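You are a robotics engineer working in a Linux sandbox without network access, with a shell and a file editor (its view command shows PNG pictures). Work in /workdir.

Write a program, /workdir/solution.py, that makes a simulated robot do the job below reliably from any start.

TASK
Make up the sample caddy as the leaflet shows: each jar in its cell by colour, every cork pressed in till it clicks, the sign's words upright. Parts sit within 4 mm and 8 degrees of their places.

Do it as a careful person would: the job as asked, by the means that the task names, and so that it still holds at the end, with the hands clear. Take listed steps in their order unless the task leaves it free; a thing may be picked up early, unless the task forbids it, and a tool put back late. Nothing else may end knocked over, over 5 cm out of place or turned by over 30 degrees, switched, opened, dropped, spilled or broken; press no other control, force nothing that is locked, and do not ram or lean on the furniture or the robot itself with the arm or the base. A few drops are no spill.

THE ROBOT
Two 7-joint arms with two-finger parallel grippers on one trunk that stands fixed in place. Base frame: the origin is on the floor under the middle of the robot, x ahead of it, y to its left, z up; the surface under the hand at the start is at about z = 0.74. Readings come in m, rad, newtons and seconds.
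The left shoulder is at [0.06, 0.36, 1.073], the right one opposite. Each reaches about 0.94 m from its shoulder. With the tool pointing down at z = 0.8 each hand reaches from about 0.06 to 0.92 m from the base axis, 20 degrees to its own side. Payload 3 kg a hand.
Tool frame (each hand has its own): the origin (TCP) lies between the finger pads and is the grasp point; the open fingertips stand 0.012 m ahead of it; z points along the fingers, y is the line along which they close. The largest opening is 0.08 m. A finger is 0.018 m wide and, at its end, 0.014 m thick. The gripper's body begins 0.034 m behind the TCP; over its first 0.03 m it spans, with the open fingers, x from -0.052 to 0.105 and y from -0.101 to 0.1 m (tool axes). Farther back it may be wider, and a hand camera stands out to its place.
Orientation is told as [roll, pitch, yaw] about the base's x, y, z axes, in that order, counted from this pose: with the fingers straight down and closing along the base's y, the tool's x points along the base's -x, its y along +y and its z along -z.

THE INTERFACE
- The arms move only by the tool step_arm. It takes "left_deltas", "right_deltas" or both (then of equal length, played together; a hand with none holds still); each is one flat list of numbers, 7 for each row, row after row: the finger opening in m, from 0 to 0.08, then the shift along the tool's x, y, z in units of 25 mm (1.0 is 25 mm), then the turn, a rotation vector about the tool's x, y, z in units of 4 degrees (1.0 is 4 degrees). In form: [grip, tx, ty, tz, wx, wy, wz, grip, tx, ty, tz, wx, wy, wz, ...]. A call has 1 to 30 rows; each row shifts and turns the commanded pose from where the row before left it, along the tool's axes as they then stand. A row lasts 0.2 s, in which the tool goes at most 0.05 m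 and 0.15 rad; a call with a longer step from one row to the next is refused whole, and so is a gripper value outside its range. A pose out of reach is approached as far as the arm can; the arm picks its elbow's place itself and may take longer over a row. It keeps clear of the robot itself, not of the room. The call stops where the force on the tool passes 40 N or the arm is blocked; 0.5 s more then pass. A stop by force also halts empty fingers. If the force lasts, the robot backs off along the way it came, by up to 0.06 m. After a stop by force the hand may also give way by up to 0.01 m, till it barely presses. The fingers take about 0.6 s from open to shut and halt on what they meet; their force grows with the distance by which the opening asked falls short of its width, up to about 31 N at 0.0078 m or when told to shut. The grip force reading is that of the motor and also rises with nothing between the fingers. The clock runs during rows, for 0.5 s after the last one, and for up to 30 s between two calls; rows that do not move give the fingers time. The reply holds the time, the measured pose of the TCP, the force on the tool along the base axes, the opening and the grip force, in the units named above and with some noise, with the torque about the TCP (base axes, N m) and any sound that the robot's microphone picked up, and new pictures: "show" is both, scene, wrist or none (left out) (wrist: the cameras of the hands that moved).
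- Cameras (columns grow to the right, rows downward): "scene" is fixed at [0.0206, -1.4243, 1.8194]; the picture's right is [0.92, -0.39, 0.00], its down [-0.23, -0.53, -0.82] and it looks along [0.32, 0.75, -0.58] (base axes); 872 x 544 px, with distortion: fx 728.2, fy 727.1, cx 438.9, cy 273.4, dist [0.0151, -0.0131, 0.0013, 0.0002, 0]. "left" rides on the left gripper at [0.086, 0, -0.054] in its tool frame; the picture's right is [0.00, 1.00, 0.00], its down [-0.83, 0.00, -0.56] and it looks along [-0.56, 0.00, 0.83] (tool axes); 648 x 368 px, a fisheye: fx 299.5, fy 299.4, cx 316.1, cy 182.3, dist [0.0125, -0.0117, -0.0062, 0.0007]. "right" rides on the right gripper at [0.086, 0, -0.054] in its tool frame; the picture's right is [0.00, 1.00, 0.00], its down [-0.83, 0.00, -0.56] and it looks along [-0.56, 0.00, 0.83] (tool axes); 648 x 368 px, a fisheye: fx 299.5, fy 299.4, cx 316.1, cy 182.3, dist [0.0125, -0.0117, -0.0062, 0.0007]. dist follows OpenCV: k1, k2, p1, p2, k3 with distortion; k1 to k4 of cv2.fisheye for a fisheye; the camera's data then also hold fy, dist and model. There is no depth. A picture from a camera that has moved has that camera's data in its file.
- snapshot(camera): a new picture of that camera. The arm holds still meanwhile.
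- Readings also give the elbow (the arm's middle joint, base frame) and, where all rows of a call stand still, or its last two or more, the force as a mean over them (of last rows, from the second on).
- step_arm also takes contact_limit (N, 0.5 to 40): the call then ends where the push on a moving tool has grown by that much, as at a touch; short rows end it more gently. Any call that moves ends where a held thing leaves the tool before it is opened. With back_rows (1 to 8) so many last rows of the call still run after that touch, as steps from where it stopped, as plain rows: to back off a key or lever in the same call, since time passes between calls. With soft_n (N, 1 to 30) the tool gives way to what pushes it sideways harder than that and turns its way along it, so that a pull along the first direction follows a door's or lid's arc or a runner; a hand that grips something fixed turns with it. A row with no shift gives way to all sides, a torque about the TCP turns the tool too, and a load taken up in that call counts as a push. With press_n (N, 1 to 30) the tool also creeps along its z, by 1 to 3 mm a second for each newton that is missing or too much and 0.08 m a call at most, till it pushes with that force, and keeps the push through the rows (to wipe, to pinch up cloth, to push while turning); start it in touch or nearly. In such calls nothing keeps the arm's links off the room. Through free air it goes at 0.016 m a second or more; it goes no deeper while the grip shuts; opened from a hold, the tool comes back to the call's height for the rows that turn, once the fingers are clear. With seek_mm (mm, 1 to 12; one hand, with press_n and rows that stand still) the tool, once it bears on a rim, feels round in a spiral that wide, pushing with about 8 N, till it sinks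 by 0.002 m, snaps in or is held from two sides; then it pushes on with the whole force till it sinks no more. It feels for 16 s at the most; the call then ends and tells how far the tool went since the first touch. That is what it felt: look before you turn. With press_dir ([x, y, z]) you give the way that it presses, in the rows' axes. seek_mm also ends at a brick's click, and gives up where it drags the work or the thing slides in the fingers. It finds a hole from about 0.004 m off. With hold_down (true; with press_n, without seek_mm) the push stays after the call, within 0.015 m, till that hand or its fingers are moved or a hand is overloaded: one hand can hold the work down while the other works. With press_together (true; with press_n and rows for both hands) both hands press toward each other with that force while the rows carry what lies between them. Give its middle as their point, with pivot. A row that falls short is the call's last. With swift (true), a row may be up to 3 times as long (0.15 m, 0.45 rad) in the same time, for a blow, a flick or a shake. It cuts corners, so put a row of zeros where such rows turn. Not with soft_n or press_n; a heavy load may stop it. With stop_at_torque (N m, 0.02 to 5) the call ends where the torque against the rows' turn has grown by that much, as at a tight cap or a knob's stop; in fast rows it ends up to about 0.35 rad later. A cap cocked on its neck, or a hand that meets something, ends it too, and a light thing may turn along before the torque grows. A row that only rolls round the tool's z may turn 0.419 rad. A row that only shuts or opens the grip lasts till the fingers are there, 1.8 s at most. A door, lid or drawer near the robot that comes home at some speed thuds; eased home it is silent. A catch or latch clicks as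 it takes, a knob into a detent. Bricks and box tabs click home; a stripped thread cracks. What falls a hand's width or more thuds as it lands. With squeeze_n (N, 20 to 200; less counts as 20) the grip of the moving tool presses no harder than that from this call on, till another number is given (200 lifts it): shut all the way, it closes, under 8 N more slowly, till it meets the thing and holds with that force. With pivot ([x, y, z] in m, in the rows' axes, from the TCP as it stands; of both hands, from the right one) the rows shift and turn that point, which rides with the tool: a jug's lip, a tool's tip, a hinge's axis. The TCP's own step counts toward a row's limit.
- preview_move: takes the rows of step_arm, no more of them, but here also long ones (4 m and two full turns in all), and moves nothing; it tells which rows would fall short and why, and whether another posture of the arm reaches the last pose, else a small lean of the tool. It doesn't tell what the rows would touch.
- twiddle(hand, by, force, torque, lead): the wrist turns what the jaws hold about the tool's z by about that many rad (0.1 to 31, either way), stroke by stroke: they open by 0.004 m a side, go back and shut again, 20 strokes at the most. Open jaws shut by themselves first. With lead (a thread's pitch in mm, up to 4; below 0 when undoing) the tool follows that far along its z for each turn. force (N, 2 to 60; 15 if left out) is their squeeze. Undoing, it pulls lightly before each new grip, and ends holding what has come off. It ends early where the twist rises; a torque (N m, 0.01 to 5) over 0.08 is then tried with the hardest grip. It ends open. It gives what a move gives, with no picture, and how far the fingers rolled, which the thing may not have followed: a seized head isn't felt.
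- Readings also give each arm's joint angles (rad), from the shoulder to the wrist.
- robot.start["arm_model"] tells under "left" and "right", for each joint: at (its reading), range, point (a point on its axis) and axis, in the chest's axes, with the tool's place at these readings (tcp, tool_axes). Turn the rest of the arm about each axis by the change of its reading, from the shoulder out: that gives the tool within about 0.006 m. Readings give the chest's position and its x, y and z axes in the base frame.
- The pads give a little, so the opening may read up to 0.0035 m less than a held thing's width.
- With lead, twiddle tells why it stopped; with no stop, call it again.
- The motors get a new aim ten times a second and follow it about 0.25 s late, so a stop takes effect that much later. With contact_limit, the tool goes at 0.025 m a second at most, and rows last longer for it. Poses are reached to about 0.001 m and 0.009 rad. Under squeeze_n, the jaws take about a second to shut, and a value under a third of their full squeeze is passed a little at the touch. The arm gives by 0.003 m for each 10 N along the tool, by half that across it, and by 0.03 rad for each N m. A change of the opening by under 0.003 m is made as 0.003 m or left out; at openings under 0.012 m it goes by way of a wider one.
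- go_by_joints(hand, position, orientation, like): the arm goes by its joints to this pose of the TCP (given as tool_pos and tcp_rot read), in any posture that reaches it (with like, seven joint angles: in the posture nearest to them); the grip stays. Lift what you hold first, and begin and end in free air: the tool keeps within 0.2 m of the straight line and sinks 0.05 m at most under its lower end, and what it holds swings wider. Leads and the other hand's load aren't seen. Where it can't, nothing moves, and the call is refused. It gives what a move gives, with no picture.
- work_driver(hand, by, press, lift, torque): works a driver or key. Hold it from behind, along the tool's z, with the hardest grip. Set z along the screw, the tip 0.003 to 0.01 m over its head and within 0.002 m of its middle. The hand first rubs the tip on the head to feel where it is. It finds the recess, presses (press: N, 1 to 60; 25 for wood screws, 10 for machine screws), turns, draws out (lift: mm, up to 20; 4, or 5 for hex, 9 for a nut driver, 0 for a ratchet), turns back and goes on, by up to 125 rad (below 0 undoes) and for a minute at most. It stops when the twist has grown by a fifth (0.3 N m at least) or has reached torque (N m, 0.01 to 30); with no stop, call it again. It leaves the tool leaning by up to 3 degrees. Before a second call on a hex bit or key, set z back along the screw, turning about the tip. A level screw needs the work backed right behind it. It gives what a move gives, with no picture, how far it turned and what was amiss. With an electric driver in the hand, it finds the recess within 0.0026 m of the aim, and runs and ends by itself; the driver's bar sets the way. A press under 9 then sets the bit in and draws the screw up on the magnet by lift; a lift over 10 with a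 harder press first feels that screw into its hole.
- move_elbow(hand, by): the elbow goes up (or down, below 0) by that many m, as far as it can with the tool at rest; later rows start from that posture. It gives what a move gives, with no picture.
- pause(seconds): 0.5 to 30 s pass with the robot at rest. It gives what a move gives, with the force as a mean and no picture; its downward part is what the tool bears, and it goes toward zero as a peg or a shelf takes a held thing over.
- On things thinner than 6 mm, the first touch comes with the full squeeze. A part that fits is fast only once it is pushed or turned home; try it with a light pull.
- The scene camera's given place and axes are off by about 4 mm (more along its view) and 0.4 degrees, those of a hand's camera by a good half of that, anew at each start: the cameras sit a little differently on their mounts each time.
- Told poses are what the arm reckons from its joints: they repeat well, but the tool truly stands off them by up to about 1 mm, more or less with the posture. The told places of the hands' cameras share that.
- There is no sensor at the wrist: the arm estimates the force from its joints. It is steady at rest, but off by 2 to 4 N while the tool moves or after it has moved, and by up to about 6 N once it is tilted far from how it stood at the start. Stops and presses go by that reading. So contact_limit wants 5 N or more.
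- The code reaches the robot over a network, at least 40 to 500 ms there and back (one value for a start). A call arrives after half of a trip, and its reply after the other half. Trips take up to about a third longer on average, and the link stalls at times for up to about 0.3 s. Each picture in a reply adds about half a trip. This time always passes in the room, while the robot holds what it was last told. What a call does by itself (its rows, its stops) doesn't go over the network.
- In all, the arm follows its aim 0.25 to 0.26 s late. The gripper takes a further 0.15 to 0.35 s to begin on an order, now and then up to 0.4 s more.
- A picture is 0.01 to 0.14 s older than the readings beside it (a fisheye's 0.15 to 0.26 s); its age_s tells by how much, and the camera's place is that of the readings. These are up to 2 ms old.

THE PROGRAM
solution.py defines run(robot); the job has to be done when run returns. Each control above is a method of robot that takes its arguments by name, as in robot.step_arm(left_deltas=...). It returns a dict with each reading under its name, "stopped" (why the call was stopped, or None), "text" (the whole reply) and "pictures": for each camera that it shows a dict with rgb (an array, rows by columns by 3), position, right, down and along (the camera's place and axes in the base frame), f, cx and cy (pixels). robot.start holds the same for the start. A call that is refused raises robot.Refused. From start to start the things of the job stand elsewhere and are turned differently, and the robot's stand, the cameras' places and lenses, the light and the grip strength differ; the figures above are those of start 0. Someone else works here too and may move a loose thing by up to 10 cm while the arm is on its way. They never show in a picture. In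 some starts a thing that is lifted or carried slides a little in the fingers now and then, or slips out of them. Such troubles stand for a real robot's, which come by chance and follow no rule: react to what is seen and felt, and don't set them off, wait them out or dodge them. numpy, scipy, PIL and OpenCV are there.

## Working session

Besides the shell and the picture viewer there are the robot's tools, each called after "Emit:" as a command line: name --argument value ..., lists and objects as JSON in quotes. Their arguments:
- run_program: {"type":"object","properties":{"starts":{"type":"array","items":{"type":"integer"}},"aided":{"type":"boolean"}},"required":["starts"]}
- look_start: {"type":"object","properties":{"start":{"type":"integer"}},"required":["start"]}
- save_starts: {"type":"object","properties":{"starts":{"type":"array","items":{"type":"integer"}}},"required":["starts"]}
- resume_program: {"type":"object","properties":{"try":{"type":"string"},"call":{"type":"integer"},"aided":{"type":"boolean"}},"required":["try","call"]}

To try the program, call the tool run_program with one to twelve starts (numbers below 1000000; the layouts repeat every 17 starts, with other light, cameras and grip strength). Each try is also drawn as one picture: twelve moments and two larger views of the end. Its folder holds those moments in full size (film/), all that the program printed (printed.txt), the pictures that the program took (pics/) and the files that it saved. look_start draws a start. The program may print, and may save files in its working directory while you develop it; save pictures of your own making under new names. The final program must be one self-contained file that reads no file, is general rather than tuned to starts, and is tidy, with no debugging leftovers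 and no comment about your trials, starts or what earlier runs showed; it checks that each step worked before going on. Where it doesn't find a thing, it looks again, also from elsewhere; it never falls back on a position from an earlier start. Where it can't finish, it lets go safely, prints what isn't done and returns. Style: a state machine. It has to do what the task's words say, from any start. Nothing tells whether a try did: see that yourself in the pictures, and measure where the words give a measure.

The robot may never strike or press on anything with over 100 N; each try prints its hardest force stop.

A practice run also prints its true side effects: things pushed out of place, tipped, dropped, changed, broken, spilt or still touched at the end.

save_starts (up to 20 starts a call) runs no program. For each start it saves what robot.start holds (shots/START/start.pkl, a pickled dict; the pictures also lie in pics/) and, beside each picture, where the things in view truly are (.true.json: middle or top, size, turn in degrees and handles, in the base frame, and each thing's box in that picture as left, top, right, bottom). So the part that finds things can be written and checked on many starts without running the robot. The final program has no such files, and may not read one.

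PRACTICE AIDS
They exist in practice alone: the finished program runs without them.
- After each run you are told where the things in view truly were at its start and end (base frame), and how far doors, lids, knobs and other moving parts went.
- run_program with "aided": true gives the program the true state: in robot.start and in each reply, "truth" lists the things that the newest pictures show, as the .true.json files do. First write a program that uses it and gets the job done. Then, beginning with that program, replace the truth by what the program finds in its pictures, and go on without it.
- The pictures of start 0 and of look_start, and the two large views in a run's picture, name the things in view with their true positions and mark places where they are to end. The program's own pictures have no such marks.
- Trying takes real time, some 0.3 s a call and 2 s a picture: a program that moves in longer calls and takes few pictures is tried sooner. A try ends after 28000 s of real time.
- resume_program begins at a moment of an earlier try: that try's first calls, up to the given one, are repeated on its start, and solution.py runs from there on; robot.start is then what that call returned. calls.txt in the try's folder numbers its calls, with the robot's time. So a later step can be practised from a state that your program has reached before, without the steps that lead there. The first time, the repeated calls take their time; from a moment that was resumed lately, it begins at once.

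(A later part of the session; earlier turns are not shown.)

```bash
cd /workdir && cat src/i_worker.py
```

```text
# ------------------------------------------------------------------ skills

class Worker:
    """The moves, looks and grips that the job is made of."""

    def __init__(self, robot):
        self.rig, self.scene = Rig(robot), Scene()
        self.left, self.right = self.rig.arms

    # ---- moving about

    def fixtures(self, *leaving_out):
        """All that a hand could run into, but for the other hand."""
        return self.scene.room + [(JAR_BOARD, pose) for pose in self.scene.boards] + self.scene.bodies(*leaving_out)

    def obstacles(self, arm):
        return self.fixtures(arm.load) + [self.rig.other(arm).hand]

    def arch(self, arm, target, floors):
        """A route up, across and down, no higher than the things in between ask for."""
        obstacles = self.obstacles(arm)
        for floor in floors:
            tops = [moved(pose, Z * max(0, floor - lowest(arm.bodies(pose)))) for pose in (arm.aim, target)]
            room = [min(gap(body, obstacles) for body in arm.bodies(pose)) for pose in tops[:1] + arm.way(tops, 0.02)]
            if min(room) >= min(0.02, room[0] - 0.002, room[-1] - 0.002):
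                break
        return tops + [target]

    def route(self, arm, target):
        """A free route to a pose; the elbow is first swung round if that eases the way."""
        obstacles = self.obstacles(arm)
        route = self.arch(arm, target, (0.80, 0.845, 0.89, 0.925))
        strain = arm.strain(route, obstacles)
        if strain > 0.2:
            high = self.arch(arm, target, (0.89, 0.925))
            eased, swivel = min((arm.strain(high, obstacles, each) + 0.05 * abs(each), each) for each in SWIVELS)
            if eased < strain - 0.15:
                arm.go(high[0])
                arm.swivel_to(swivel)
                route, strain = high[1:], eased
        if strain > 1:
            raise Trouble(f"the {arm.side} arm has no free way")
        return route

    def fly(self, arm, target, look=False):
        return arm.go(*self.route(arm, target), look=look)

    def park(self, arm):
        spot = tool_pose((0.40, 0.42 * arm.outward - 0.03, 1.02), -60 * arm.outward)
        if np.linalg.norm(origin(arm.aim) - origin(spot)) > 0.03:
            self.fly(arm, spot)

    def make_room(self, arm):
        self.park(self.rig.other(arm))

    # ---- looking

    def viewpoint(self, arm, point, yaws, distance, steeps):
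        """A free pose within reach from which the arm's camera has the point well in view."""
        obstacles, blockers = self.obstacles(arm), [self.rig.other(arm).hand]
        around = point + grid((0.04, 0.04, 0), 0.02)
        for farther, steep, yaw, aside in itertools.product((0, 0.04, 0.08, 0.13, 0.2), steeps, yaws, (0, 25, -25)):
            pose = looking_at(point, yaw, distance + farther, steep)
            eye = frame(origin(pose @ arm.camera_in_tool))
            pose = eye @ turn(Z, aside) @ inverse(eye) @ pose
            if (arm.reaches(pose) and origin(pose)[2] < 1.09
                    and arm.imagined_view(pose, blockers).shows(around).mean() > 0.75
                    and min(gap(body, obstacles) for body in arm.bodies(pose)) > 0.03 and arm.fits(pose, obstacles)):
                return pose
        raise Trouble(f"the {arm.side} hand finds no place to look from")

    def look_at(self, arm, point, yaws=(0, 30, -30), distance=0.2, steeps=(27, 40, 52)):
        return self.fly(arm, self.viewpoint(arm, point, yaws, distance, steeps), look=True)

    def look_about(self, arm, point, distance=0.27):
        """Two looks at a point from different sides."""
        toward = heading(point - arm.shoulder)
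        return [view for side in (-1, 1)
                for view in self.look_at(arm, point, [toward + side * off for off in (40, 25, 10, 0)], distance)]

    def look_over(self, manner):
        """Both cameras sweep the table, in one of several manners."""
        near, far, height, yaw, lean = SWEEPS[manner % len(SWEEPS)]
        views = []
        for x, y in ((near, 0.12), (far, 0.12), (far, 0.40), (near, 0.40)):
            targets = {self.left: tool_pose((x, y, height), yaw, lean, 180 + yaw),
                       self.right: tool_pose((x, y - 0.54, height), yaw, lean, 180 + yaw)}
            views += self.rig.travel({arm: self.route(arm, pose) for arm, pose in targets.items()}, look=True)
        return views

    def look_over_side(self, arm, manner):
        """One camera sweeps its own side and the middle, from lower down."""
        near, far, height, yaw, lean = SWEEPS[manner % len(SWEEPS)]
        arm.opening = 0.08
        return [view for x, y in ((near, 0.02), (far, 0.02), (far + 0.04, 0.36), (near, 0.36))
                for view in self.fly(arm, tool_pose((x, y * arm.outward, height - 0.04), yaw, lean, 180 + yaw), True)]

    def watch(self, arm, part):
        """A look from the idle hand at a part that hovers over the caddy, tied to the caddy's place."""
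        watcher, caddy = self.rig.other(arm), self.scene.caddy
        normal = heading(part.pose[:3, 1])
        yaws = [yaw for yaw in (normal + off for off in (-45, 45, 135, -135, -30, 30, -60, 60))
                if math.sin(math.radians(yaw)) * watcher.outward < 0]
        yaws.sort(key=lambda yaw: math.cos(math.radians(yaw)) < 0)
        view, = self.look_at(watcher, apply(part.pose, (0, 0, 0.01)), yaws, 0.22, (52, 40))
        others = self.scene.near(caddy)
        seen = settle(CADDY, caddy.pose, [view], 0.005, others=others)[1]
        seen = fit(CADDY, seen, [view], np.array([0.001] * 3 + [0.1] * 3), others=others)
        view.camera = caddy.pose @ inverse(seen) @ view.camera
        return view

    # ---- taking

    def can_grasp(self, arm, grasp, opening, thing, least=0.002):
        obstacles = self.fixtures(thing, arm.load)
        return (arm.reaches(grasp, backed(grasp), moved(grasp, 0.04 * Z))
                and all(gap(arm.bodies(backed(grasp, back), opening)[0], obstacles) > least for back in (0, 0.02, 0.05))
                and arm.fits(grasp, obstacles))

    def close_on(self, arm, thing, grasp, widths):
        """Goes from nearby onto the grasp and shuts the fingers."""
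        opening = arm.opening
        arm.go(backed(grasp, 0.03))
        there = arm.creep(grasp)
        if there:
            arm.jaws(0.0)
        if not there or not widths[0] < arm.width < widths[1]:
            arm.jaws(opening)
            arm.go(backed(arm.aim))
            raise thing.missed("did not come between the fingers")
        hold = inverse(arm.pose) @ thing.pose
        arm.take(thing, centred_hold(thing.shape, hold) if isinstance(thing, Part) else hold)

    def take_from_rack(self, thing, grip, widths):
        arm, scene = self.right, self.scene
        arm.opening = 0.032
        scene.see_rack(self.look_at(arm, origin(thing.pose @ grip)))
        scene.see_rack(self.fly(arm, backed(thing.pose @ grip), look=True))
        self.close_on(arm, thing, thing.pose @ grip, widths)

    def draw_out(self, arm, height):
        arm.load.in_rack = None
        if not arm.creep(moved(arm.aim, height * Z), 15):
            raise Trouble(f"the {arm.load.name} does not come free")

    def slide_rack(self, spots):
        """Slides the rack from spot to spot, by its front divider if that is in it, or else by its front rail."""
        arm, scene, rack = self.right, self.scene, self.scene.rack
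        self.free(arm)
        if scene.dividers[1].in_rack is not None:
            self.take_from_rack(scene.dividers[1], face_grip((0, 0, 0.033), 180), PLATE_WIDTHS)
        else:
            self.take_from_rack(rack, face_grip((0, -0.135, 0.0135), 180), (0.012, 0.022))
        arm.take(rack, inverse(arm.pose) @ rack.pose)
        slid = all(arm.creep(moved(arm.aim, (spot - origin(rack.pose)) * (1, 1, 0)), 20) for spot in spots)
        scene.set_rack(levelled(rack.pose, BOARD))
        arm.release(0.032)
        scene.see_rack(arm.go(backed(arm.aim), look=True))
        if not slid or np.linalg.norm(origin(rack.pose) - spots[-1]) > 0.015:
            raise Trouble("the rack does not slide")

    def round_grip(self, arm, thing):
        """The plainest grip by which an arm can take a jar or a cork, or None."""
        grips = round_grips(thing.shape, thing.pose)
        if angle(thing.pose[:3, 2], Z) < 40:
            usual = -45 * arm.outward
            grips.sort(key=lambda grip: angle(grip[:3, 2], -Z)
                       + 0.04 * abs(wrapped(heading(-(thing.pose @ grip)[:3, 0]) - usual)))
        grips = [grip for grip in grips if arm.reaches(thing.pose @ grip)]
        return next((grip for least in (0.006, 0.002) for grip in grips
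                     if self.can_grasp(arm, thing.pose @ grip, opening_for(thing.shape, grip), thing, least)), None)

    def take_round(self, arm, thing):
        """Measures a jar or a cork from close by, if need be from two sides, and takes it."""
        views = []
        for _ in range(4):
            grip = self.round_grip(arm, thing)
            if grip is None:
                break
            before, opening, arm.opening = thing.pose, opening_for(thing.shape, grip), 0.08
            views = views[-1:] + self.fly(arm, backed(thing.pose @ grip), look=True)
            if not self.scene.see_round(thing, views) and len(views) < 2:
                toward = heading(-arm.aim[:3, 0])
                views += self.look_at(arm, thing.centre, [toward + off for off in (60, -60, 40, -40, 20, -20, 0)], 0.17)
                self.scene.see_round(thing, views)
                continue
            thing.pose = spun_like(thing.pose, before)
            if (angle(thing.pose[:3, 2], before[:3, 2]) < 12
                    and self.can_grasp(arm, thing.pose @ grip, opening, thing, 0.0005)):
                arm.opening = opening
                self.close_on(arm, thing, thing.pose @ grip, (0.019, opening - 0.012))
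                return
        raise Trouble(f"the {thing.name} offers no grip")

    def pass_sign(self, taker):
        """Hands the sign over; it stays in whichever hand is idle until its turn comes."""
        giver, sign = self.rig.other(taker), self.scene.sign
        self.park(taker)
        self.fly(giver, shift(0.46, 0, 0.90) @ turn(Z, -90) @ inverse(giver.hold))
        taker.opening = 0.03
        views = self.look_at(taker, sign.centre, [-yaw * taker.outward for yaw in (45, 30, 60)])
        poses = [giver.pose @ turn(Y, swing) @ giver.hold for swing in range(-20, 21, 2)]
        pose = search(SIGN, poses, views, grid((0.002, 0.012, 0.012), 0.002))[1]
        pose = fit(SIGN, pose, views, np.array([0.002, 0.003, 0.003, 2, 0.3, 0.3]))
        if match(SIGN, pose, views)[0] < 0.35:
            raise Trouble("the sign is not seen in the hand")
        giver.take(sign, inverse(giver.pose) @ pose)
        grasp = pose @ sign_grip(taker.outward)
        taker.go(backed(grasp, 0.1))
        self.close_on(taker, sign, grasp, PLATE_WIDTHS)
        giver.release(0.03)
        giver.go(backed(giver.aim))

    def free(self, arm):
        """Makes an arm ready for work."""
        if arm.load is self.scene.sign:
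            self.pass_sign(self.rig.other(arm))
        self.make_room(arm)

    # ---- putting

    def set_down(self, arm):
        """Sets the load down on a free spot: upright or nearly so if the hand can get it there, or else lying."""
        scene, thing = self.scene, arm.load
        spots = free_spots(scene.overview, (0.32, 0.62, -0.5, 0.5), (0.035, 0.035), (0.45, 0.27 * arm.outward))
        spots = [spot for spot in spots[::7][:150] if gap((JAR, frame(spot)), scene.bodies(thing)) > 0.045][::3][:4]
        obstacles = self.obstacles(arm)
        axis = (turn(Y, 180) @ arm.hold)[:3, 2]
        for tilt, spot in itertools.product((0, 5, 10, 15, 20, 25, 90, 105, 120), spots):
            tool = turn(unit(np.cross(axis, Z)), angle(axis, Z) - tilt) @ turn(Y, 180)
            tool = moved(tool, -apply(tool @ arm.hold, thing.shape.centre) * (1, 1, 0)
                         - Z * lowest([(thing.shape, tool @ arm.hold)]))
            for pose in sorted((frame(spot) @ turn(Z, yaw) @ tool for yaw in range(0, 360, 30)), key=arm.effort):
                if (arm.reaches(pose, backed(pose)) and gap(arm.bodies(pose, arm.width + 0.012)[0], obstacles) > 0.003
                        and arm.fits(pose, obstacles)):
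                    self.fly(arm, moved(pose, 0.015 * Z))
                    arm.creep(moved(pose, -0.001 * Z), 6)
                    arm.release(arm.width + 0.012)
                    arm.go(backed(arm.aim, 0.07))
                    thing.seen_at(frame(spot) if tilt < 45 else thing.pose)
                    return
        raise Trouble(f"there is no place to set the {thing.name} down")

    def seat_of(self, arm, part):
        """The part's seat in the caddy, or None; a round part is turned so that the hand has the most room."""
        if part.shape not in (JAR, CORK):
            return part.seat
        if angle(arm.hold[:3, 2], -Z) > 25:
            return None
        obstacles = self.fixtures(part, self.scene.jars[part.colour])
        options = []
        for spin in range(0, 360, 15):
            seat = part.seat @ turn(Z, spin)
            tool = self.scene.caddy.pose @ seat @ inverse(arm.hold)
            if arm.reaches(tool, moved(tool, 0.06 * Z)):
                room = gap(arm.bodies(tool, arm.width + 0.008)[0], obstacles)
                if room > -0.001:
                    options.append((0.0003 * arm.effort(tool) - min(room, 0.003), spin, seat, tool))
        return next((seat for _, _, seat, tool in sorted(options) if arm.fits(tool, obstacles)), None)

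    def hover(self, arm, part, seat, watched):
        """Holds the part over its seat, measures it and the caddy, and gives the tool's pose with the part home."""
        scene = self.scene
        views = self.fly(arm, scene.caddy.pose @ shift(0, 0, part.entry + 0.03) @ seat @ inverse(arm.hold), look=True)
        scene.see_caddy(views)
        if watched:
            views.append(self.watch(arm, part))
        scene.see_load(arm, views)
        return scene.caddy.pose @ seat @ inverse(arm.hold)

    def line_up(self, arm, pose):
        """Comes down to just over a pose, in steps that each make up for the last one's miss."""
        for above in (0.012, 0.007, 0.003):
            arm.steer(moved(pose, above * Z))

    def start_in_slot(self, arm, part, home):
        """Starts a plate in its slot: one corner first, then along to the slot's end, then level."""
        end = np.sign(origin(inverse(arm.hold))[0]) * part.shape.length / 2
        on_rim = moved(home, part.entry * Z) @ arm.hold

        def tool(along, aside, depth, tilt):
            corner = shift(end + np.sign(end) * along, aside, -depth)
            return on_rim @ corner @ turn(Y, np.sign(end) * tilt) @ shift(-end, 0, 0) @ inverse(arm.hold)

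        self.line_up(arm, tool(-0.004, 0, 0, 5))
        for aside in np.array([0, 6, -6, 12, -12, 3, -3, 9, -9, 18, -18, 15, -15]) / 1e4:
            arm.steer(tool(-0.004, aside, -0.002, 5))
            if arm.creep(moved(arm.aim, -0.008 * Z), 6, 0.0012):
                break
            arm.go(moved(arm.aim, origin(tool(-0.004, aside, -0.005, 5)) - origin(arm.pose)))
        else:
            raise Trouble(f"the {part.name} does not find its slot")
        found = inverse(tool(-0.004, aside, 0.006, 5)) @ arm.aim
        for tilt in (5, 2.5, 0):
            arm.creep(tool(0.0012, aside, 0.006, tilt) @ found, 12, 0.002)

    def sink(self, arm, home, lowest_height, enough):
        """Lowers the held part to `lowest_height` above its seat, feeling for the way in if it stops over `enough`."""
        def height():
            return origin(arm.pose)[2] - origin(home)[2]
        arm.creep(moved(arm.aim, Z * (lowest_height - height())), 6)
        if height() > enough:
            arm.press(10, seek_mm=3)
        if height() > enough:
            raise Trouble(f"the {arm.load.name} does not go in")

    def tamp(self, arm, part, force):
        """Presses on a part's top with shut fingers; gives the top's height over its due one."""
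        top = apply(self.scene.caddy.pose @ part.seat, (0, 0, part.shape.height))
        over = tool_pose(top + FINGERTIPS * Z, heading(-arm.aim[:3, 0]))
        self.fly(arm, moved(over, Z * 0.035))
        arm.jaws(0.0)
        arm.creep(moved(over, Z * -0.003), 6)
        arm.press(force, rows=8)
        if part.shape is CORK and not self.rig.clicked:
            arm.creep(moved(arm.aim, Z * -0.006), 10)
        height = origin(arm.pose)[2] - origin(over)[2]
        arm.go(moved(arm.aim, Z * 0.05))
        return height
```

```bash
cd /workdir && cat src/j_job.py; cat dev/hook.py
```

```text
# ------------------------------------------------------------------ the job

class State(enum.Enum):
    """Each state is run by the method of Job that bears its name."""
    SURVEY = enum.auto()
    BRING_CADDY = enum.auto()
    CALIBRATE = enum.auto()
    FETCH_RACK = enum.auto()
    LIFT_SIGN = enum.auto()
    CHOOSE = enum.auto()
    FIND = enum.auto()
    PICK_CORK = enum.auto()
    MAKE_WAY = enum.auto()
    TAKE = enum.auto()
    STAND_UP = enum.auto()
    INSERT = enum.auto()
    PRESS = enum.auto()
    CHECK = enum.auto()
    RETURN_RACK = enum.auto()
    RECOVER = enum.auto()
    GIVE_UP = enum.auto()
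    FINISH = enum.auto()
    END = enum.auto()


class Job(Worker):
    WORK_SPOT = (0.40, 0.02)
    RACK_WITHIN = 0.845
    PATIENCE = 10

    def __init__(self, robot):
        super().__init__(robot)
        self.part, self.arm = None, self.right
        self.rack_trail, self.surveys = [], 0
        self.resume, self.troubles, self.given_up = None, collections.Counter(), set()

    def run(self):
        state = State.SURVEY
        while state is not State.END:
            try:
                state = getattr(self, state.name.lower())()
            except Trouble as trouble:
                state = self.after(trouble, state)

    def after(self, trouble, state):
        """The state that follows a trouble."""
        if state in (State.SURVEY, State.BRING_CADDY, State.CALIBRATE):
            self.resume = State.SURVEY
        elif state in (State.FETCH_RACK, State.LIFT_SIGN, State.RETURN_RACK):
            self.resume = state
        elif state is not State.RECOVER:
            self.resume = State.CHOOSE
        self.troubles[self.resume, self.part] += 1
        if self.troubles[self.resume, self.part] <= self.PATIENCE:
            return State.RECOVER
        print(f"Giving up: {trouble}.")
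        return State.GIVE_UP if self.resume is State.CHOOSE and state is not State.GIVE_UP else State.FINISH

    def holder(self, thing):
        return next((arm for arm in self.rig.arms if arm.load is thing), None)

    def idle_arm(self, point):
        """Of the hands that are empty, the one whose shoulder is nearest to a point."""
        return min(self.rig.arms, key=lambda arm: (arm.load is not None, np.linalg.norm(arm.shoulder - point)))

    def usual_arms(self, thing):
        """Jars stand on the left and all else on the right."""
        return (self.left, self.right) if thing.shape is JAR else (self.right, self.left)

    # ---- making ready

    def survey(self):
        scene = self.scene
        scene.overview = views = self.look_over(self.surveys)
        self.surveys += 1
        scene.area = find_table(views)
        if scene.area is None:
            raise Trouble("the table is not seen")
        (rack_score, rack), (board_score, board) = find_boards(views, scene.area)
        caddy_score, caddy = find_caddy(views, scene.area)
        if rack_score < 0.45 or caddy_score < 0.55:
            raise Trouble("the caddy or the rack is not seen")
        scene.set_rack(rack)
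        scene.set_caddy(caddy)
        self.rack_trail = [origin(rack)]
        scene.room = find_room(views, scene.area, origin(rack)[0] + 0.015)
        scene.boards = [board] if board_score > 0.4 else []
        for jar in scene.jars.values():
            scene.see_jar(jar, views)
        return State.BRING_CADDY

    def work_place(self):
        """A free place for the caddy, near the middle and well away from jars that lie."""
        scene = self.scene
        for room in ((0.08, 0.125), (0.072, 0.108)):
            spots = free_spots(scene.overview, (0.30, 0.56, -0.36, 0.36), room, self.WORK_SPOT)
            if len(spots):
                cost = np.linalg.norm(spots[:, :2] - self.WORK_SPOT, axis=1)
                for jar in scene.jars.values():
                    if jar.sure and angle(jar.pose[:3, 2], Z) > 40:
                        cost += 2 * np.maximum(0, 0.14 - CADDY.distance(apply(turn(Z, 90), jar.centre - spots)))
                return frame(spots[cost.argmin()]) @ turn(Z, -90)
        raise Trouble("there is no room for the caddy")

    def bring_caddy(self):
        """Sets the caddy down where both hands reach it, with the sign's slot at the back."""
        scene, caddy = self.scene, self.scene.caddy
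        if (abs(wrapped(heading(caddy.pose[:3, 0]) + 90)) < 10 and origin(caddy.pose)[0] < 0.47
                and abs(origin(caddy.pose)[1]) < 0.15):
            return State.CALIBRATE
        goal = self.work_place()
        options = []
        for arm, wall, flip, tilt in itertools.product(self.rig.arms, (-0.060, 0.0525), (0, 180), (0, 15, -15)):
            grip = face_grip((0.008, wall, CADDY_TOP - 0.008), flip, tilt)
            if arm.reaches(goal @ grip) and self.can_grasp(arm, caddy.pose @ grip, 0.05, caddy):
                options.append((-abs(tilt) - 100 * max(0.68, arm.stretch(caddy.pose @ grip))
                                - 0.01 * arm.wrist_turn(goal @ grip), (arm, grip)))
        if not options:
            raise Trouble("the caddy offers no grip")
        arm, grip = best(options)[1]
        self.make_room(arm)
        arm.opening = 0.05
        scene.see_caddy(self.fly(arm, backed(caddy.pose @ grip, 0.09), look=True))
        self.close_on(arm, caddy, caddy.pose @ grip, (0.006, 0.028))
        start, end = arm.aim, goal @ inverse(arm.hold)
        across = moved(start, origin(goal) - origin(caddy.pose))
        for height in (0.042, 0.08):
            route = [moved(pose, height * Z) for pose in (start, across, end)]
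            if min(gap((CADDY, pose @ arm.hold), scene.bodies(caddy)) for pose in arm.way(route, 0.02)) > 0.008:
                break
        arm.creep(route[0], 30)
        arm.go(*route[1:], moved(end, 0.012 * Z), step=0.025)
        arm.creep(moved(end, -0.001 * Z), 14)
        arm.release(0.05)
        arm.go(backed(arm.aim))
        scene.set_caddy(goal)
        return State.CALIBRATE

    def calibrate(self):
        """Each camera learns how it sits on its hand, from three looks at the caddy."""
        scene, caddy = self.scene, self.scene.caddy
        for arm in sorted(self.rig.arms, key=lambda each: np.linalg.norm(origin(each.aim) - caddy.centre)):
            self.make_room(arm)
            arm.opening = 0.08
            views = []
            for yaw in (150, 75, -10):
                views += self.fly(arm, looking_at(apply(caddy.pose, (0, 0, CADDY_TOP)), -yaw * arm.outward, 0.17), True)
            rough = settle(CADDY, caddy.pose, views, 0.012, (-3, 0, 3))[1]
            mount, pose = fit_mount(CADDY, rough, views)
            if min(match(CADDY, pose, [view])[0] for view in views) < 0.72:
                raise Trouble("the looks at the caddy disagree")
            arm.mount = mount
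            scene.set_caddy(pose)
        return State.FETCH_RACK

    def fetch_rack(self):
        """Draws the rack near if the sign stands out of reach."""
        spot = origin(self.scene.rack.pose)
        if spot[0] > self.RACK_WITHIN:
            self.slide_rack([np.r_[self.RACK_WITHIN - 0.01, spot[1:]]])
        return State.LIFT_SIGN

    def lift_sign(self):
        """The sign stands in the way of a hand that takes the dividers, so it is picked up early."""
        sign = self.scene.sign
        if sign.in_rack is not None:
            self.make_room(self.right)
            self.take_from_rack(sign, sign_grip(self.right.outward), PLATE_WIDTHS)
            self.draw_out(self.right, 0.035)
        return State.CHOOSE

    # ---- a part's way into the caddy

    def choose(self):
        waiting = (part for part in self.scene.parts if part.stage is not Stage.DONE and part not in self.given_up)
        self.part = part = next(waiting, None)
        if part is None:
            return State.RETURN_RACK
        if self.holder(part):
            self.arm = self.holder(part)
            return State.INSERT
        if part.stage is not Stage.LOOSE:
            return State.PRESS
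        if part.sure or part.in_rack is not None:
            return State.TAKE
        return State.PICK_CORK if part.shape is CORK and part.pose is None and self.scene.loose_corks else State.FIND

    def find(self):
        """Looks for the part: first about the place where it was, then over the table, each time from elsewhere."""
        scene, part = self.scene, self.part
        if part.pose is not None:
            spot, part.pose = np.r_[part.centre[:2], TABLE + 0.02], None
            arm = self.idle_arm(spot)
            self.make_room(arm)
            arm.opening = 0.08
            views = self.look_about(arm, spot)
        else:
            arm = self.usual_arms(part)[part.searches % 3 == 2]
            self.free(arm)
            part.searches += 1
            views = self.look_over_side(arm, part.searches - 1)
        if part.shape is JAR:
            scene.see_jar(part, views)
        elif part.shape is CORK:
            scene.see_corks(views)
        if not part.sure and not (part.shape is CORK and scene.loose_corks):
            raise Trouble(f"the {part.name} is not found")
        return State.CHOOSE

    def pick_cork(self):
        """Any cork fits any jar, so the likeliest one that can be gripped comes next."""
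        corks = self.scene.loose_corks
        for arm, cork in itertools.product(self.usual_arms(self.part), corks):
            if self.round_grip(arm, cork) is not None:
                corks.remove(cork)
                self.part.seen_at(cork.pose)
                return State.TAKE
        return State.MAKE_WAY

    def make_way(self):
        """Draws the rack nearer, to get at a cork that lies on it or behind it."""
        scene, arm = self.scene, self.right
        cork = scene.loose_corks.pop(0)
        self.free(arm)
        scene.see_round(cork, self.look_about(arm, cork.centre, 0.2))
        if self.round_grip(arm, cork) is not None:
            scene.loose_corks.insert(0, cork)
            return State.PICK_CORK
        start = origin(scene.rack.pose)
        for nearer, aside in itertools.product((0.06, 0.045, 0.03), (0, 0.04, 0.08, 0.12)):
            trail = [start, start - aside * Y, start - aside * Y - nearer * X]
            if gap((RACK, placed(scene.rack.pose, trail[-1])), [scene.caddy.body]) > 0.003:
                break
        else:
            raise Trouble("a cork is out of reach")
        if gap(cork.body, [scene.rack.body]) > 0.045:
            raise Trouble("a cork is out of reach")
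        self.rack_trail += trail[:-1]
        self.slide_rack(trail[1:])
        scene.loose_corks, self.part.pose = [], cork.pose
        return State.FIND

    def take(self):
        scene, part = self.scene, self.part
        if part.in_rack is not None:
            self.arm = arm = self.right
            self.free(arm)
            if part is scene.spoon:
                self.take_from_rack(part, face_grip((0, 0, 0.094), 180), (0.002, 0.013))
            else:
                self.take_from_rack(part, face_grip((0, 0, 0.037), 180), PLATE_WIDTHS)
            self.draw_out(arm, 0.035 if part is scene.spoon else 0.02)
        elif part.shape in (JAR, CORK):
            arm = next((each for each in self.usual_arms(part) if self.round_grip(each, part) is not None), None)
            if arm is None and part.shape is CORK:
                scene.loose_corks.insert(0, Thing("cork", CORK, part.pose))
                part.pose, part.sure = None, False
                return State.PICK_CORK
            if arm is None:
                raise part.missed("is out of reach")
            self.arm = arm
            self.free(arm)
            self.take_round(arm, part)
        else:
            arm, grasp = self.arm, part.pose @ face_grip((0, 0, part.shape.height - 0.003), 180)
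            arm.opening = 0.02
            self.fly(arm, backed(grasp))
            self.close_on(arm, part, grasp, (0.001, 0.013))
            self.draw_out(arm, 0.035)
        return State.INSERT

    def stand_up(self):
        """A jar or a cork that is held aslant is set down, to be taken anew from above."""
        self.set_down(self.arm)
        return State.TAKE

    def insert(self):
        scene, arm, part = self.scene, self.arm, self.part
        self.make_room(arm)
        if part.shape is CORK:
            part.seat = inverse(scene.caddy.pose) @ scene.jars[part.colour].pose @ ON_JAR
        seat = self.seat_of(arm, part)
        if seat is None:
            return State.STAND_UP
        home = self.hover(arm, part, seat, watched=part is scene.sign or part.insertions % 2 == 1)
        part.insertions, part.presses, self.rig.clicked = part.insertions + 1, 0, False
        if part is scene.sign:
            self.start_in_slot(arm, part, home)
        else:
            self.line_up(arm, moved(home, part.entry * Z))
        self.sink(arm, home, *DEPTHS[part.shape])
        arm.release(arm.width + 0.01)
        part.stage = Stage.PUT_IN
        arm.go(moved(arm.aim, 0.05 * Z))
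        return State.PRESS

    def press(self):
        """Dividers and corks are pressed home; the other parts sink by their weight."""
        part = self.part
        if part.stage is Stage.PUT_IN and part.shape in (LONG_DIVIDER, SHORT_DIVIDER, CORK):
            part.presses += 1
            height = self.tamp(self.arm, part, 30 if part.shape is CORK else 10 * part.presses)
            part.pose = moved(self.scene.caddy.pose @ part.seat, height * Z)
            if height < -0.004:
                part.stage = Stage.LOOSE
                raise part.missed("is not in its place")
            if height > 0.0025 or (part.shape is CORK and not self.rig.clicked and part.presses < 3):
                part.stage = Stage.PUT_IN if part.presses < 3 else Stage.LOOSE
                raise Trouble(f"the {part.name} is not home")
        part.stage = Stage.PRESSED
        return State.CHECK

    def check(self):
        """Looks whether the part sits in its place."""
        scene, arm, part = self.scene, self.arm, self.part
        arm.opening = 0.08
        part.pose = scene.caddy.pose @ part.seat
        for yaws in ((-40, -20, 0), (20, 40, 0), (-90, -110, -70)):
            views = self.look_at(arm, part.centre, [yaw * arm.outward for yaw in yaws], 0.17)
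            scene.see_caddy(views)
            score, pose = settle(part.shape, part.pose, views, 0.004, others=scene.near(part))
            if score > 0.45:
                part.pose, part.stage = pose, Stage.DONE
                return State.CHOOSE
        part.stage = Stage.LOOSE
        raise part.missed("is not in its place")

    # ---- troubles, and the end

    def recover(self):
        """Gets the hands clear, and looks anew for the caddy or the rack if they have moved."""
        scene = self.scene
        for arm in self.rig.arms:
            if arm.load in (scene.caddy, scene.rack):
                arm.creep(moved(arm.aim, Z * (TABLE - lowest([arm.load.body]) - 0.002)), 14)
                arm.release(0.032)
            if origin(arm.aim)[2] < 0.93:
                arm.creep(moved(arm.aim, 0.05 * Z), 25)
        if self.resume is not State.SURVEY:
            for thing, height, update in ((scene.caddy, TABLE, scene.set_caddy), (scene.rack, BOARD, scene.set_rack)):
                if not thing.sure:
                    arm = self.idle_arm(thing.centre)
                    self.make_room(arm)
                    score, pose = scan(thing.shape, levelled(thing.pose, height), self.look_about(arm, thing.centre))
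                    if score < 0.35:
                        raise Trouble(f"the {thing.name} is not found")
                    update(pose)
        return self.resume

    def give_up(self):
        """Leaves a part out, and a jar's cork with it, and goes on with the rest."""
        self.given_up |= {self.part} | {cork for cork in self.scene.corks if cork.colour == self.part.colour}
        if self.holder(self.part):
            self.set_down(self.holder(self.part))
        return State.CHOOSE

    def return_rack(self):
        if np.linalg.norm(self.rack_trail[0] - origin(self.scene.rack.pose)) > 0.02:
            self.slide_rack(self.rack_trail[::-1])
        return State.FINISH

    def finish(self):
        missing = [part.name for part in self.scene.parts if part.stage is not Stage.DONE]
        if missing:
            print("Not done:", ", ".join(missing))
        for arm in self.rig.arms:
            with contextlib.suppress(Trouble):
                if arm.load:
                    self.set_down(arm)
                self.park(arm)
        return State.END


def run(robot):
    Job(robot).run()
# ---- dev hook (appended to the program while developing)
import sys, os, time, traceback
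sys.path.insert(0,'/workdir/dev')
from rec import Rec
_RESUME=None; _LOG=[None]; _T0=time.process_time(); _J=[None]
def log(*a):
    j=_J[0]; r=j.rig.robot if j else None
    s='[%3d %5.1f c%.0f] '%(getattr(r,'n',0), j.rig.reply['time_s'] if j else 0, time.process_time()-_T0)+' '.join(str(x) for x in a)
    _LOG[0].write(s+'\n'); _LOG[0].flush()
def _f(v,n=1): return '['+' '.join('%.*f'%(n,x) for x in np.ravel(v))+']'
def _p(P): return 'None' if P is None else _f(origin(P)*1000)+' tilt %.1f yaw %.1f'%(angle(P[:3,2],Z),heading(P[:,0]))
def _true(thing):
    j=_J[0]; key={'caddy':'caddy','jar':'jar','cork':'cork','spoon':'spoon','sign':'sign','divider':'divider'}
    k=[v for kk,v in key.items() if kk in thing.name.split(' of ')[0]]
    tr=[t for t in j.rig.reply.get('truth',[]) if k and k[0] in t['name']]
    if not tr: return ''
    t=min(tr,key=lambda t:np.linalg.norm(thing.centre-t['centre'])); d=(thing.centre-t['centre'])*1000
    return ' | vs truth %s tilt %s yaw %s'%(_f(d),t['tilt'],t['yaw']) if np.linalg.norm(d)<40 else ''
def _wrap(owner,name,after=None,before=None):
    f=getattr(owner,name) if not isinstance(owner,dict) else owner[name]
    def g(*a,**k):
        c=before(*a,**k) if before else None
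        r=f(*a,**k)
        if after: after(r,c,*a,**k)
        return r
    if isinstance(owner,dict): owner[name]=g
    else: setattr(owner,name,g)
def _play(r,c,rig,ways,look=False,**o):
    t=rig.reply; ex=[l for l in t['text'].split('\n') if not l.startswith(('time_s','left_','right_','chest','left joints','right joints','pictures','stops so far'))]
    for arm,w in ways.items():
        log('  play',arm.side[0],len(w),'L' if look else '',{k:v for k,v in o.items() if k!='press_dir'} or '',_f(origin(arm.pose)*1000),'err',_f((origin(arm.pose)-origin(arm.aim))*1000),_f(np.degrees(rotation_vector(arm.pose[:3,:3]@arm.aim[:3,:3].T)),2),'w %.1f'%(arm.width*1000),'F',t[arm.side+'_ft_force'],'j3 %.1f'%arm.joints[2],_true(arm.load) if arm.load else '')
    ex=[l[:110].replace('the force on the tool changed by as much as was asked;','TOUCH').split(' the commanded pose')[0] for l in ex if l]
    if ex: log('    TEXT',ex)
_wrap(Rig,'play',_play)
_wrap(globals(),'settle',lambda r,c,shape,pose,*a,**k: log('    settle %.2f'%r[0],_p(r[1]),'moved',_f((origin(r[1])-origin(pose))*1000)))
_wrap(globals(),'find_round',lambda r,c,*a,**k: log('    round %.2f'%r[0],_p(r[1])))
_wrap(globals(),'fit_mount',lambda r,c,*a,**k: log('    mount',_f(origin(r[0])*1000,2),_f(np.degrees(rotation_vector(r[0][:3,:3])),2),_p(r[1])))
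_wrap(globals(),'find_corks',lambda r,c,*a,**k: [log('    cork %.2f'%s,_p(P)) for s,P in r])
def _sl(r,c,j,arm,views,*a,**k):
    d=inverse(c); log('  see_load',arm.load.name,'score %.2f'%match(*arm.load.body,views,others=j.near(arm.load))[0],'slid',_f((apply(arm.hold,arm.load.shape.centre)-apply(c,arm.load.shape.centre))*1000),_f(np.degrees(rotation_vector((arm.hold@d)[:3,:3]))),_true(arm.load))
_wrap(Scene,'see_load',_sl,lambda j,arm,*a,**k: arm.hold)
_wrap(Scene,'see_round',lambda r,c,j,t,*a,**k: log('  see_round',t.name,r,_p(t.pose),_true(t)))
_wrap(Scene,'see_caddy',lambda r,c,j,*a,**k: log('  see_caddy',_true(j.caddy)))
_wrap(Arm,'swivel_to',lambda r,c,a,s: log('  swivel',a.side,'%.2f -> %.2f got %.2f'%(c,s,a.joints[2]),_f((origin(a.pose)-origin(a.aim))*1000)),lambda a,s:a.joints[2])
for _n in ('tamp','pass_sign','sink','watch','start_in_slot','set_down','slide_rack'):
    if hasattr(Job,_n): _wrap(Job,_n,lambda r,c,*a,_n=_n,**k: log('  <',_n,r if _n=='tamp' else ''),lambda *a,_n=_n,**k: log('  >',_n))
for _s in State:
    _n=_s.name.lower()
    if hasattr(Job,_n) and _n!='choose': _wrap(Job,_n,None,lambda j,_n=_n: log('==',_n,j.part.name if j.part else ''))
_ti=Trouble.__init__
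def _tinit(s,*a): log('TROUBLE',*a); _ti(s,*a)
Trouble.__init__=_tinit
def run(robot,logfile='log.txt'):
    _LOG[0]=open(logfile,'w')
    j=Job(Rec(robot,_RESUME) if logfile=='log.txt' else robot); _J[0]=j
    try: j.run()
    except Exception:
        log(traceback.format_exc()); print('EXC',traceback.format_exc().splitlines()[-1][:200])
    log('END')
```

```bash
cd /workdir && for d in runs/013_start*; do echo "=== $d"; grep -E "TROUBLE|swivel|== |seek|see_load|< tamp" $d/log.txt | cut -c1-170 | grep -vE "== (survey|calib|bring|fetch|lift|take|insert|press|check)"; done | head -120
```

```text
=== runs/013_start1
[ 43 127.1 c8]   see_load long divider score 0.80 slid [-0.0 0.9 -0.2] [0.0 0.0 0.0]  | vs truth [-0.4 -0.2 0.4] tilt 0 yaw -90.0
[ 54 143.9 c8]   < tamp 9.999999999998899e-05
[ 62 166.5 c9]   see_load first short divider score 0.82 slid [-3.5 -1.3 4.1] [-0.0 -0.0 -0.0]  | vs truth [3.0 -0.7 -4.1] tilt 0 yaw -179.0
[ 67 188.2 c9]   play r 2  {'press_n': 10, 'seek_mm': 3} [398.8 57.4 817.7] err [-1.2 -0.9 -3.4] [0.11 0.76 -1.15] w 2.3 F [-1.4, -1.9, 8.1] j3 -0.1  | vs truth [3.3 -1.0
[ 67 188.2 c9] TROUBLE the first short divider does not go in
[ 67 188.2 c9] == recover first short divider
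[ 70 196.1 c9]   see_load first short divider score 0.61 slid [3.2 0.6 -4.1] [-0.0 2.5 -0.1]  | vs truth [0.4 -0.9 -0.5] tilt 3 yaw 180.0
[ 81 212.5 c9]   < tamp 0.00029999999999996696
[ 90 238.4 c10]   see_load second short divider score 0.83 slid [-2.0 -1.0 1.0] [0.0 -0.5 -0.0]  | vs truth [0.5 -0.8 -1.8] tilt 0 yaw -179.0
[ 95 247.3 c10]   play r 2  {'press_n': 10, 'seek_mm': 3} [403.2 8.8 806.3] err [0.0 0.0 0.0] [0.00 0.00 0.00] w 2.3 F [-0.2, 1.2, -1.4] j3 -0.1  | vs truth [1.4 -0.2 -1.
[102 258.2 c10]   < tamp 0.00029999999999996696
[110 280.7 c10]   see_load spoon score 0.74 slid [-1.9 0.9 -0.0] [0.0 0.0 -0.0]  | vs truth [-0.4 0.1 0.2] tilt 0 yaw -89.0
[120 303.2 c11]   see_load sign score 0.77 slid [-0.2 0.0 -0.2] [-0.0 0.1 -0.0]  | vs truth [-1.2 -0.1 -0.6] tilt 0 yaw -89.0
[132 322.3 c11] == return_rack 
[132 322.3 c11] == finish 
=== runs/013_start16
[ 10  29.1 c5] TROUBLE the caddy did not come between the fingers
[ 10  29.1 c5] == recover 
[ 62 170.2 c14]   see_load long divider score 0.81 slid [0.1 -1.0 -0.1] [-0.0 0.0 0.0]  | vs truth [0.8 1.3 0.2] tilt 0 yaw -91.0
[ 67 181.3 c14]   play r 2  {'press_n': 10, 'seek_mm': 3} [433.4 38.2 790.7] err [0.0 0.0 0.0] [0.00 0.00 0.00] w 2.3 F [0.7, 1.8, 1.1] j3 0.1  | vs truth [1.5 1.2 0.1] t
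[ 74 190.9 c14]   < tamp 0.00029999999999996696
[ 82 211.5 c14]   see_load first short divider score 0.77 slid [0.2 0.9 -0.1] [-0.0 -0.3 -0.0]  | vs truth [2.1 0.9 0.3] tilt 0 yaw 179.0
[ 93 225.2 c14]   < tamp 0.00019999999999997797
[101 245.4 c15]   see_load second short divider score 0.83 slid [-0.4 0.8 0.1] [-0.0 -0.7 -0.0]  | vs truth [1.5 1.1 0.4] tilt 0 yaw 179.0
[112 258.8 c15]   < tamp 0.00029999999999996696
[120 279.4 c15]   see_load spoon score 0.69 slid [-2.1 -0.9 0.0] [-0.0 0.0 0.0]  | vs truth [1.4 1.6 0.6] tilt 0 yaw -91.0
[130 299.2 c16]   see_load sign score 0.70 slid [0.6 -0.2 -0.4] [0.0 0.4 0.0]  | vs truth [-0.1 0.4 -0.2] tilt 0 yaw -91.0
[142 315.9 c17] == return_rack 
[151 336.5 c17] == finish 
=== runs/013_start2
[ 44 120.7 c8]   see_load long divider score 0.85 slid [-0.2 0.3 0.0] [0.0 0.2 -0.2]  | vs truth [-1.4 0.4 -0.3] tilt 0 yaw -90.0
[ 55 136.2 c8]   < tamp -0.0010000000000000009
[ 63 157.5 c9]   see_load first short divider score 0.68 slid [-0.3 0.2 0.0] [0.0 -0.0 -0.1]  | vs truth [-0.0 -0.1 0.4] tilt 1 yaw -179.0
[ 68 168.9 c9]   play r 2  {'press_n': 10, 'seek_mm': 3} [402.5 134.2 805.3] err [0.0 0.0 0.0] [0.00 0.00 0.00] w 2.3 F [-0.1, 0.4, 2.0] j3 0.0  | vs truth [0.1 0.3 0.2] 
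[ 75 179.4 c9]   < tamp -0.0007000000000000339
[ 83 200.5 c9]   see_load second short divider score 0.79 slid [0.8 0.8 0.0] [-0.0 -0.5 -0.1]  | vs truth [-1.0 0.9 -0.3] tilt 0 yaw -180.0
[ 94 214.8 c9]   < tamp -0.0006000000000000449
[102 236.8 c10]   see_load spoon score 0.71 slid [-1.2 1.0 -0.0] [-0.1 0.0 0.0]  | vs truth [-1.5 0.8 0.5] tilt 0 yaw -90.0
[112 258.2 c11]   see_load sign score 0.74 slid [0.1 0.7 -0.2] [0.1 0.3 -0.1]  | vs truth [0.6 -0.1 -0.3] tilt 0 yaw -90.0
[124 275.6 c11] == return_rack 
[124 275.6 c11] == finish 
=== runs/013_start3
[ 51 135.0 c8]   see_load long divider score 0.80 slid [0.4 -1.1 -0.1] [0.0 0.2 0.1]  | vs truth [1.1 0.4 -0.3] tilt 0 yaw -90.0
[ 62 150.2 c8]   < tamp -0.00010000000000010001
[ 70 171.7 c9]   see_load first short divider score 0.83 slid [0.5 0.6 -3.3] [-0.0 -2.1 0.1]  | vs truth [1.2 0.4 3.4] tilt 0 yaw 180.0
[ 75 183.1 c9]   play r 2  {'press_n': 10, 'seek_mm': 3} [406.5 55.5 806.5] err [0.0 0.0 0.0] [0.00 0.00 0.00] w 2.2 F [0.2, 1.6, 0.9] j3 0.1  | vs truth [1.1 0.3 3.3] ti
[ 82 193.6 c9]   < tamp 0.0
[ 90 215.6 c10]   see_load second short divider score 0.84 slid [-1.9 0.6 1.2] [-0.0 -0.8 -0.0]  | vs truth [3.4 0.9 -1.2] tilt 0 yaw 180.0
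[101 230.7 c10]   < tamp 9.999999999998899e-05
[109 253.4 c10]   see_load spoon score 0.70 slid [-2.1 -0.7 -0.0] [-0.1 0.0 0.0]  | vs truth [1.3 2.3 -0.6] tilt 1 yaw -90.0
[114 262.6 c10]   play r 2  {'press_n': 10, 'seek_mm': 3} [404.3 -65.1 847.9] err [0.0 0.0 0.0] [0.00 0.00 0.00] w 6.5 F [0.5, 0.4, -1.4] j3 0.4  | vs truth [1.1 2.6 0.3]
[120 278.4 c11]   see_load sign score 0.80 slid [0.2 -1.5 -1.2] [-0.0 0.1 0.1]  | vs truth [-1.3 -0.6 -0.1] tilt 0 yaw -90.0
[132 296.5 c11] == return_rack 
[141 316.9 c12] == finish 
```

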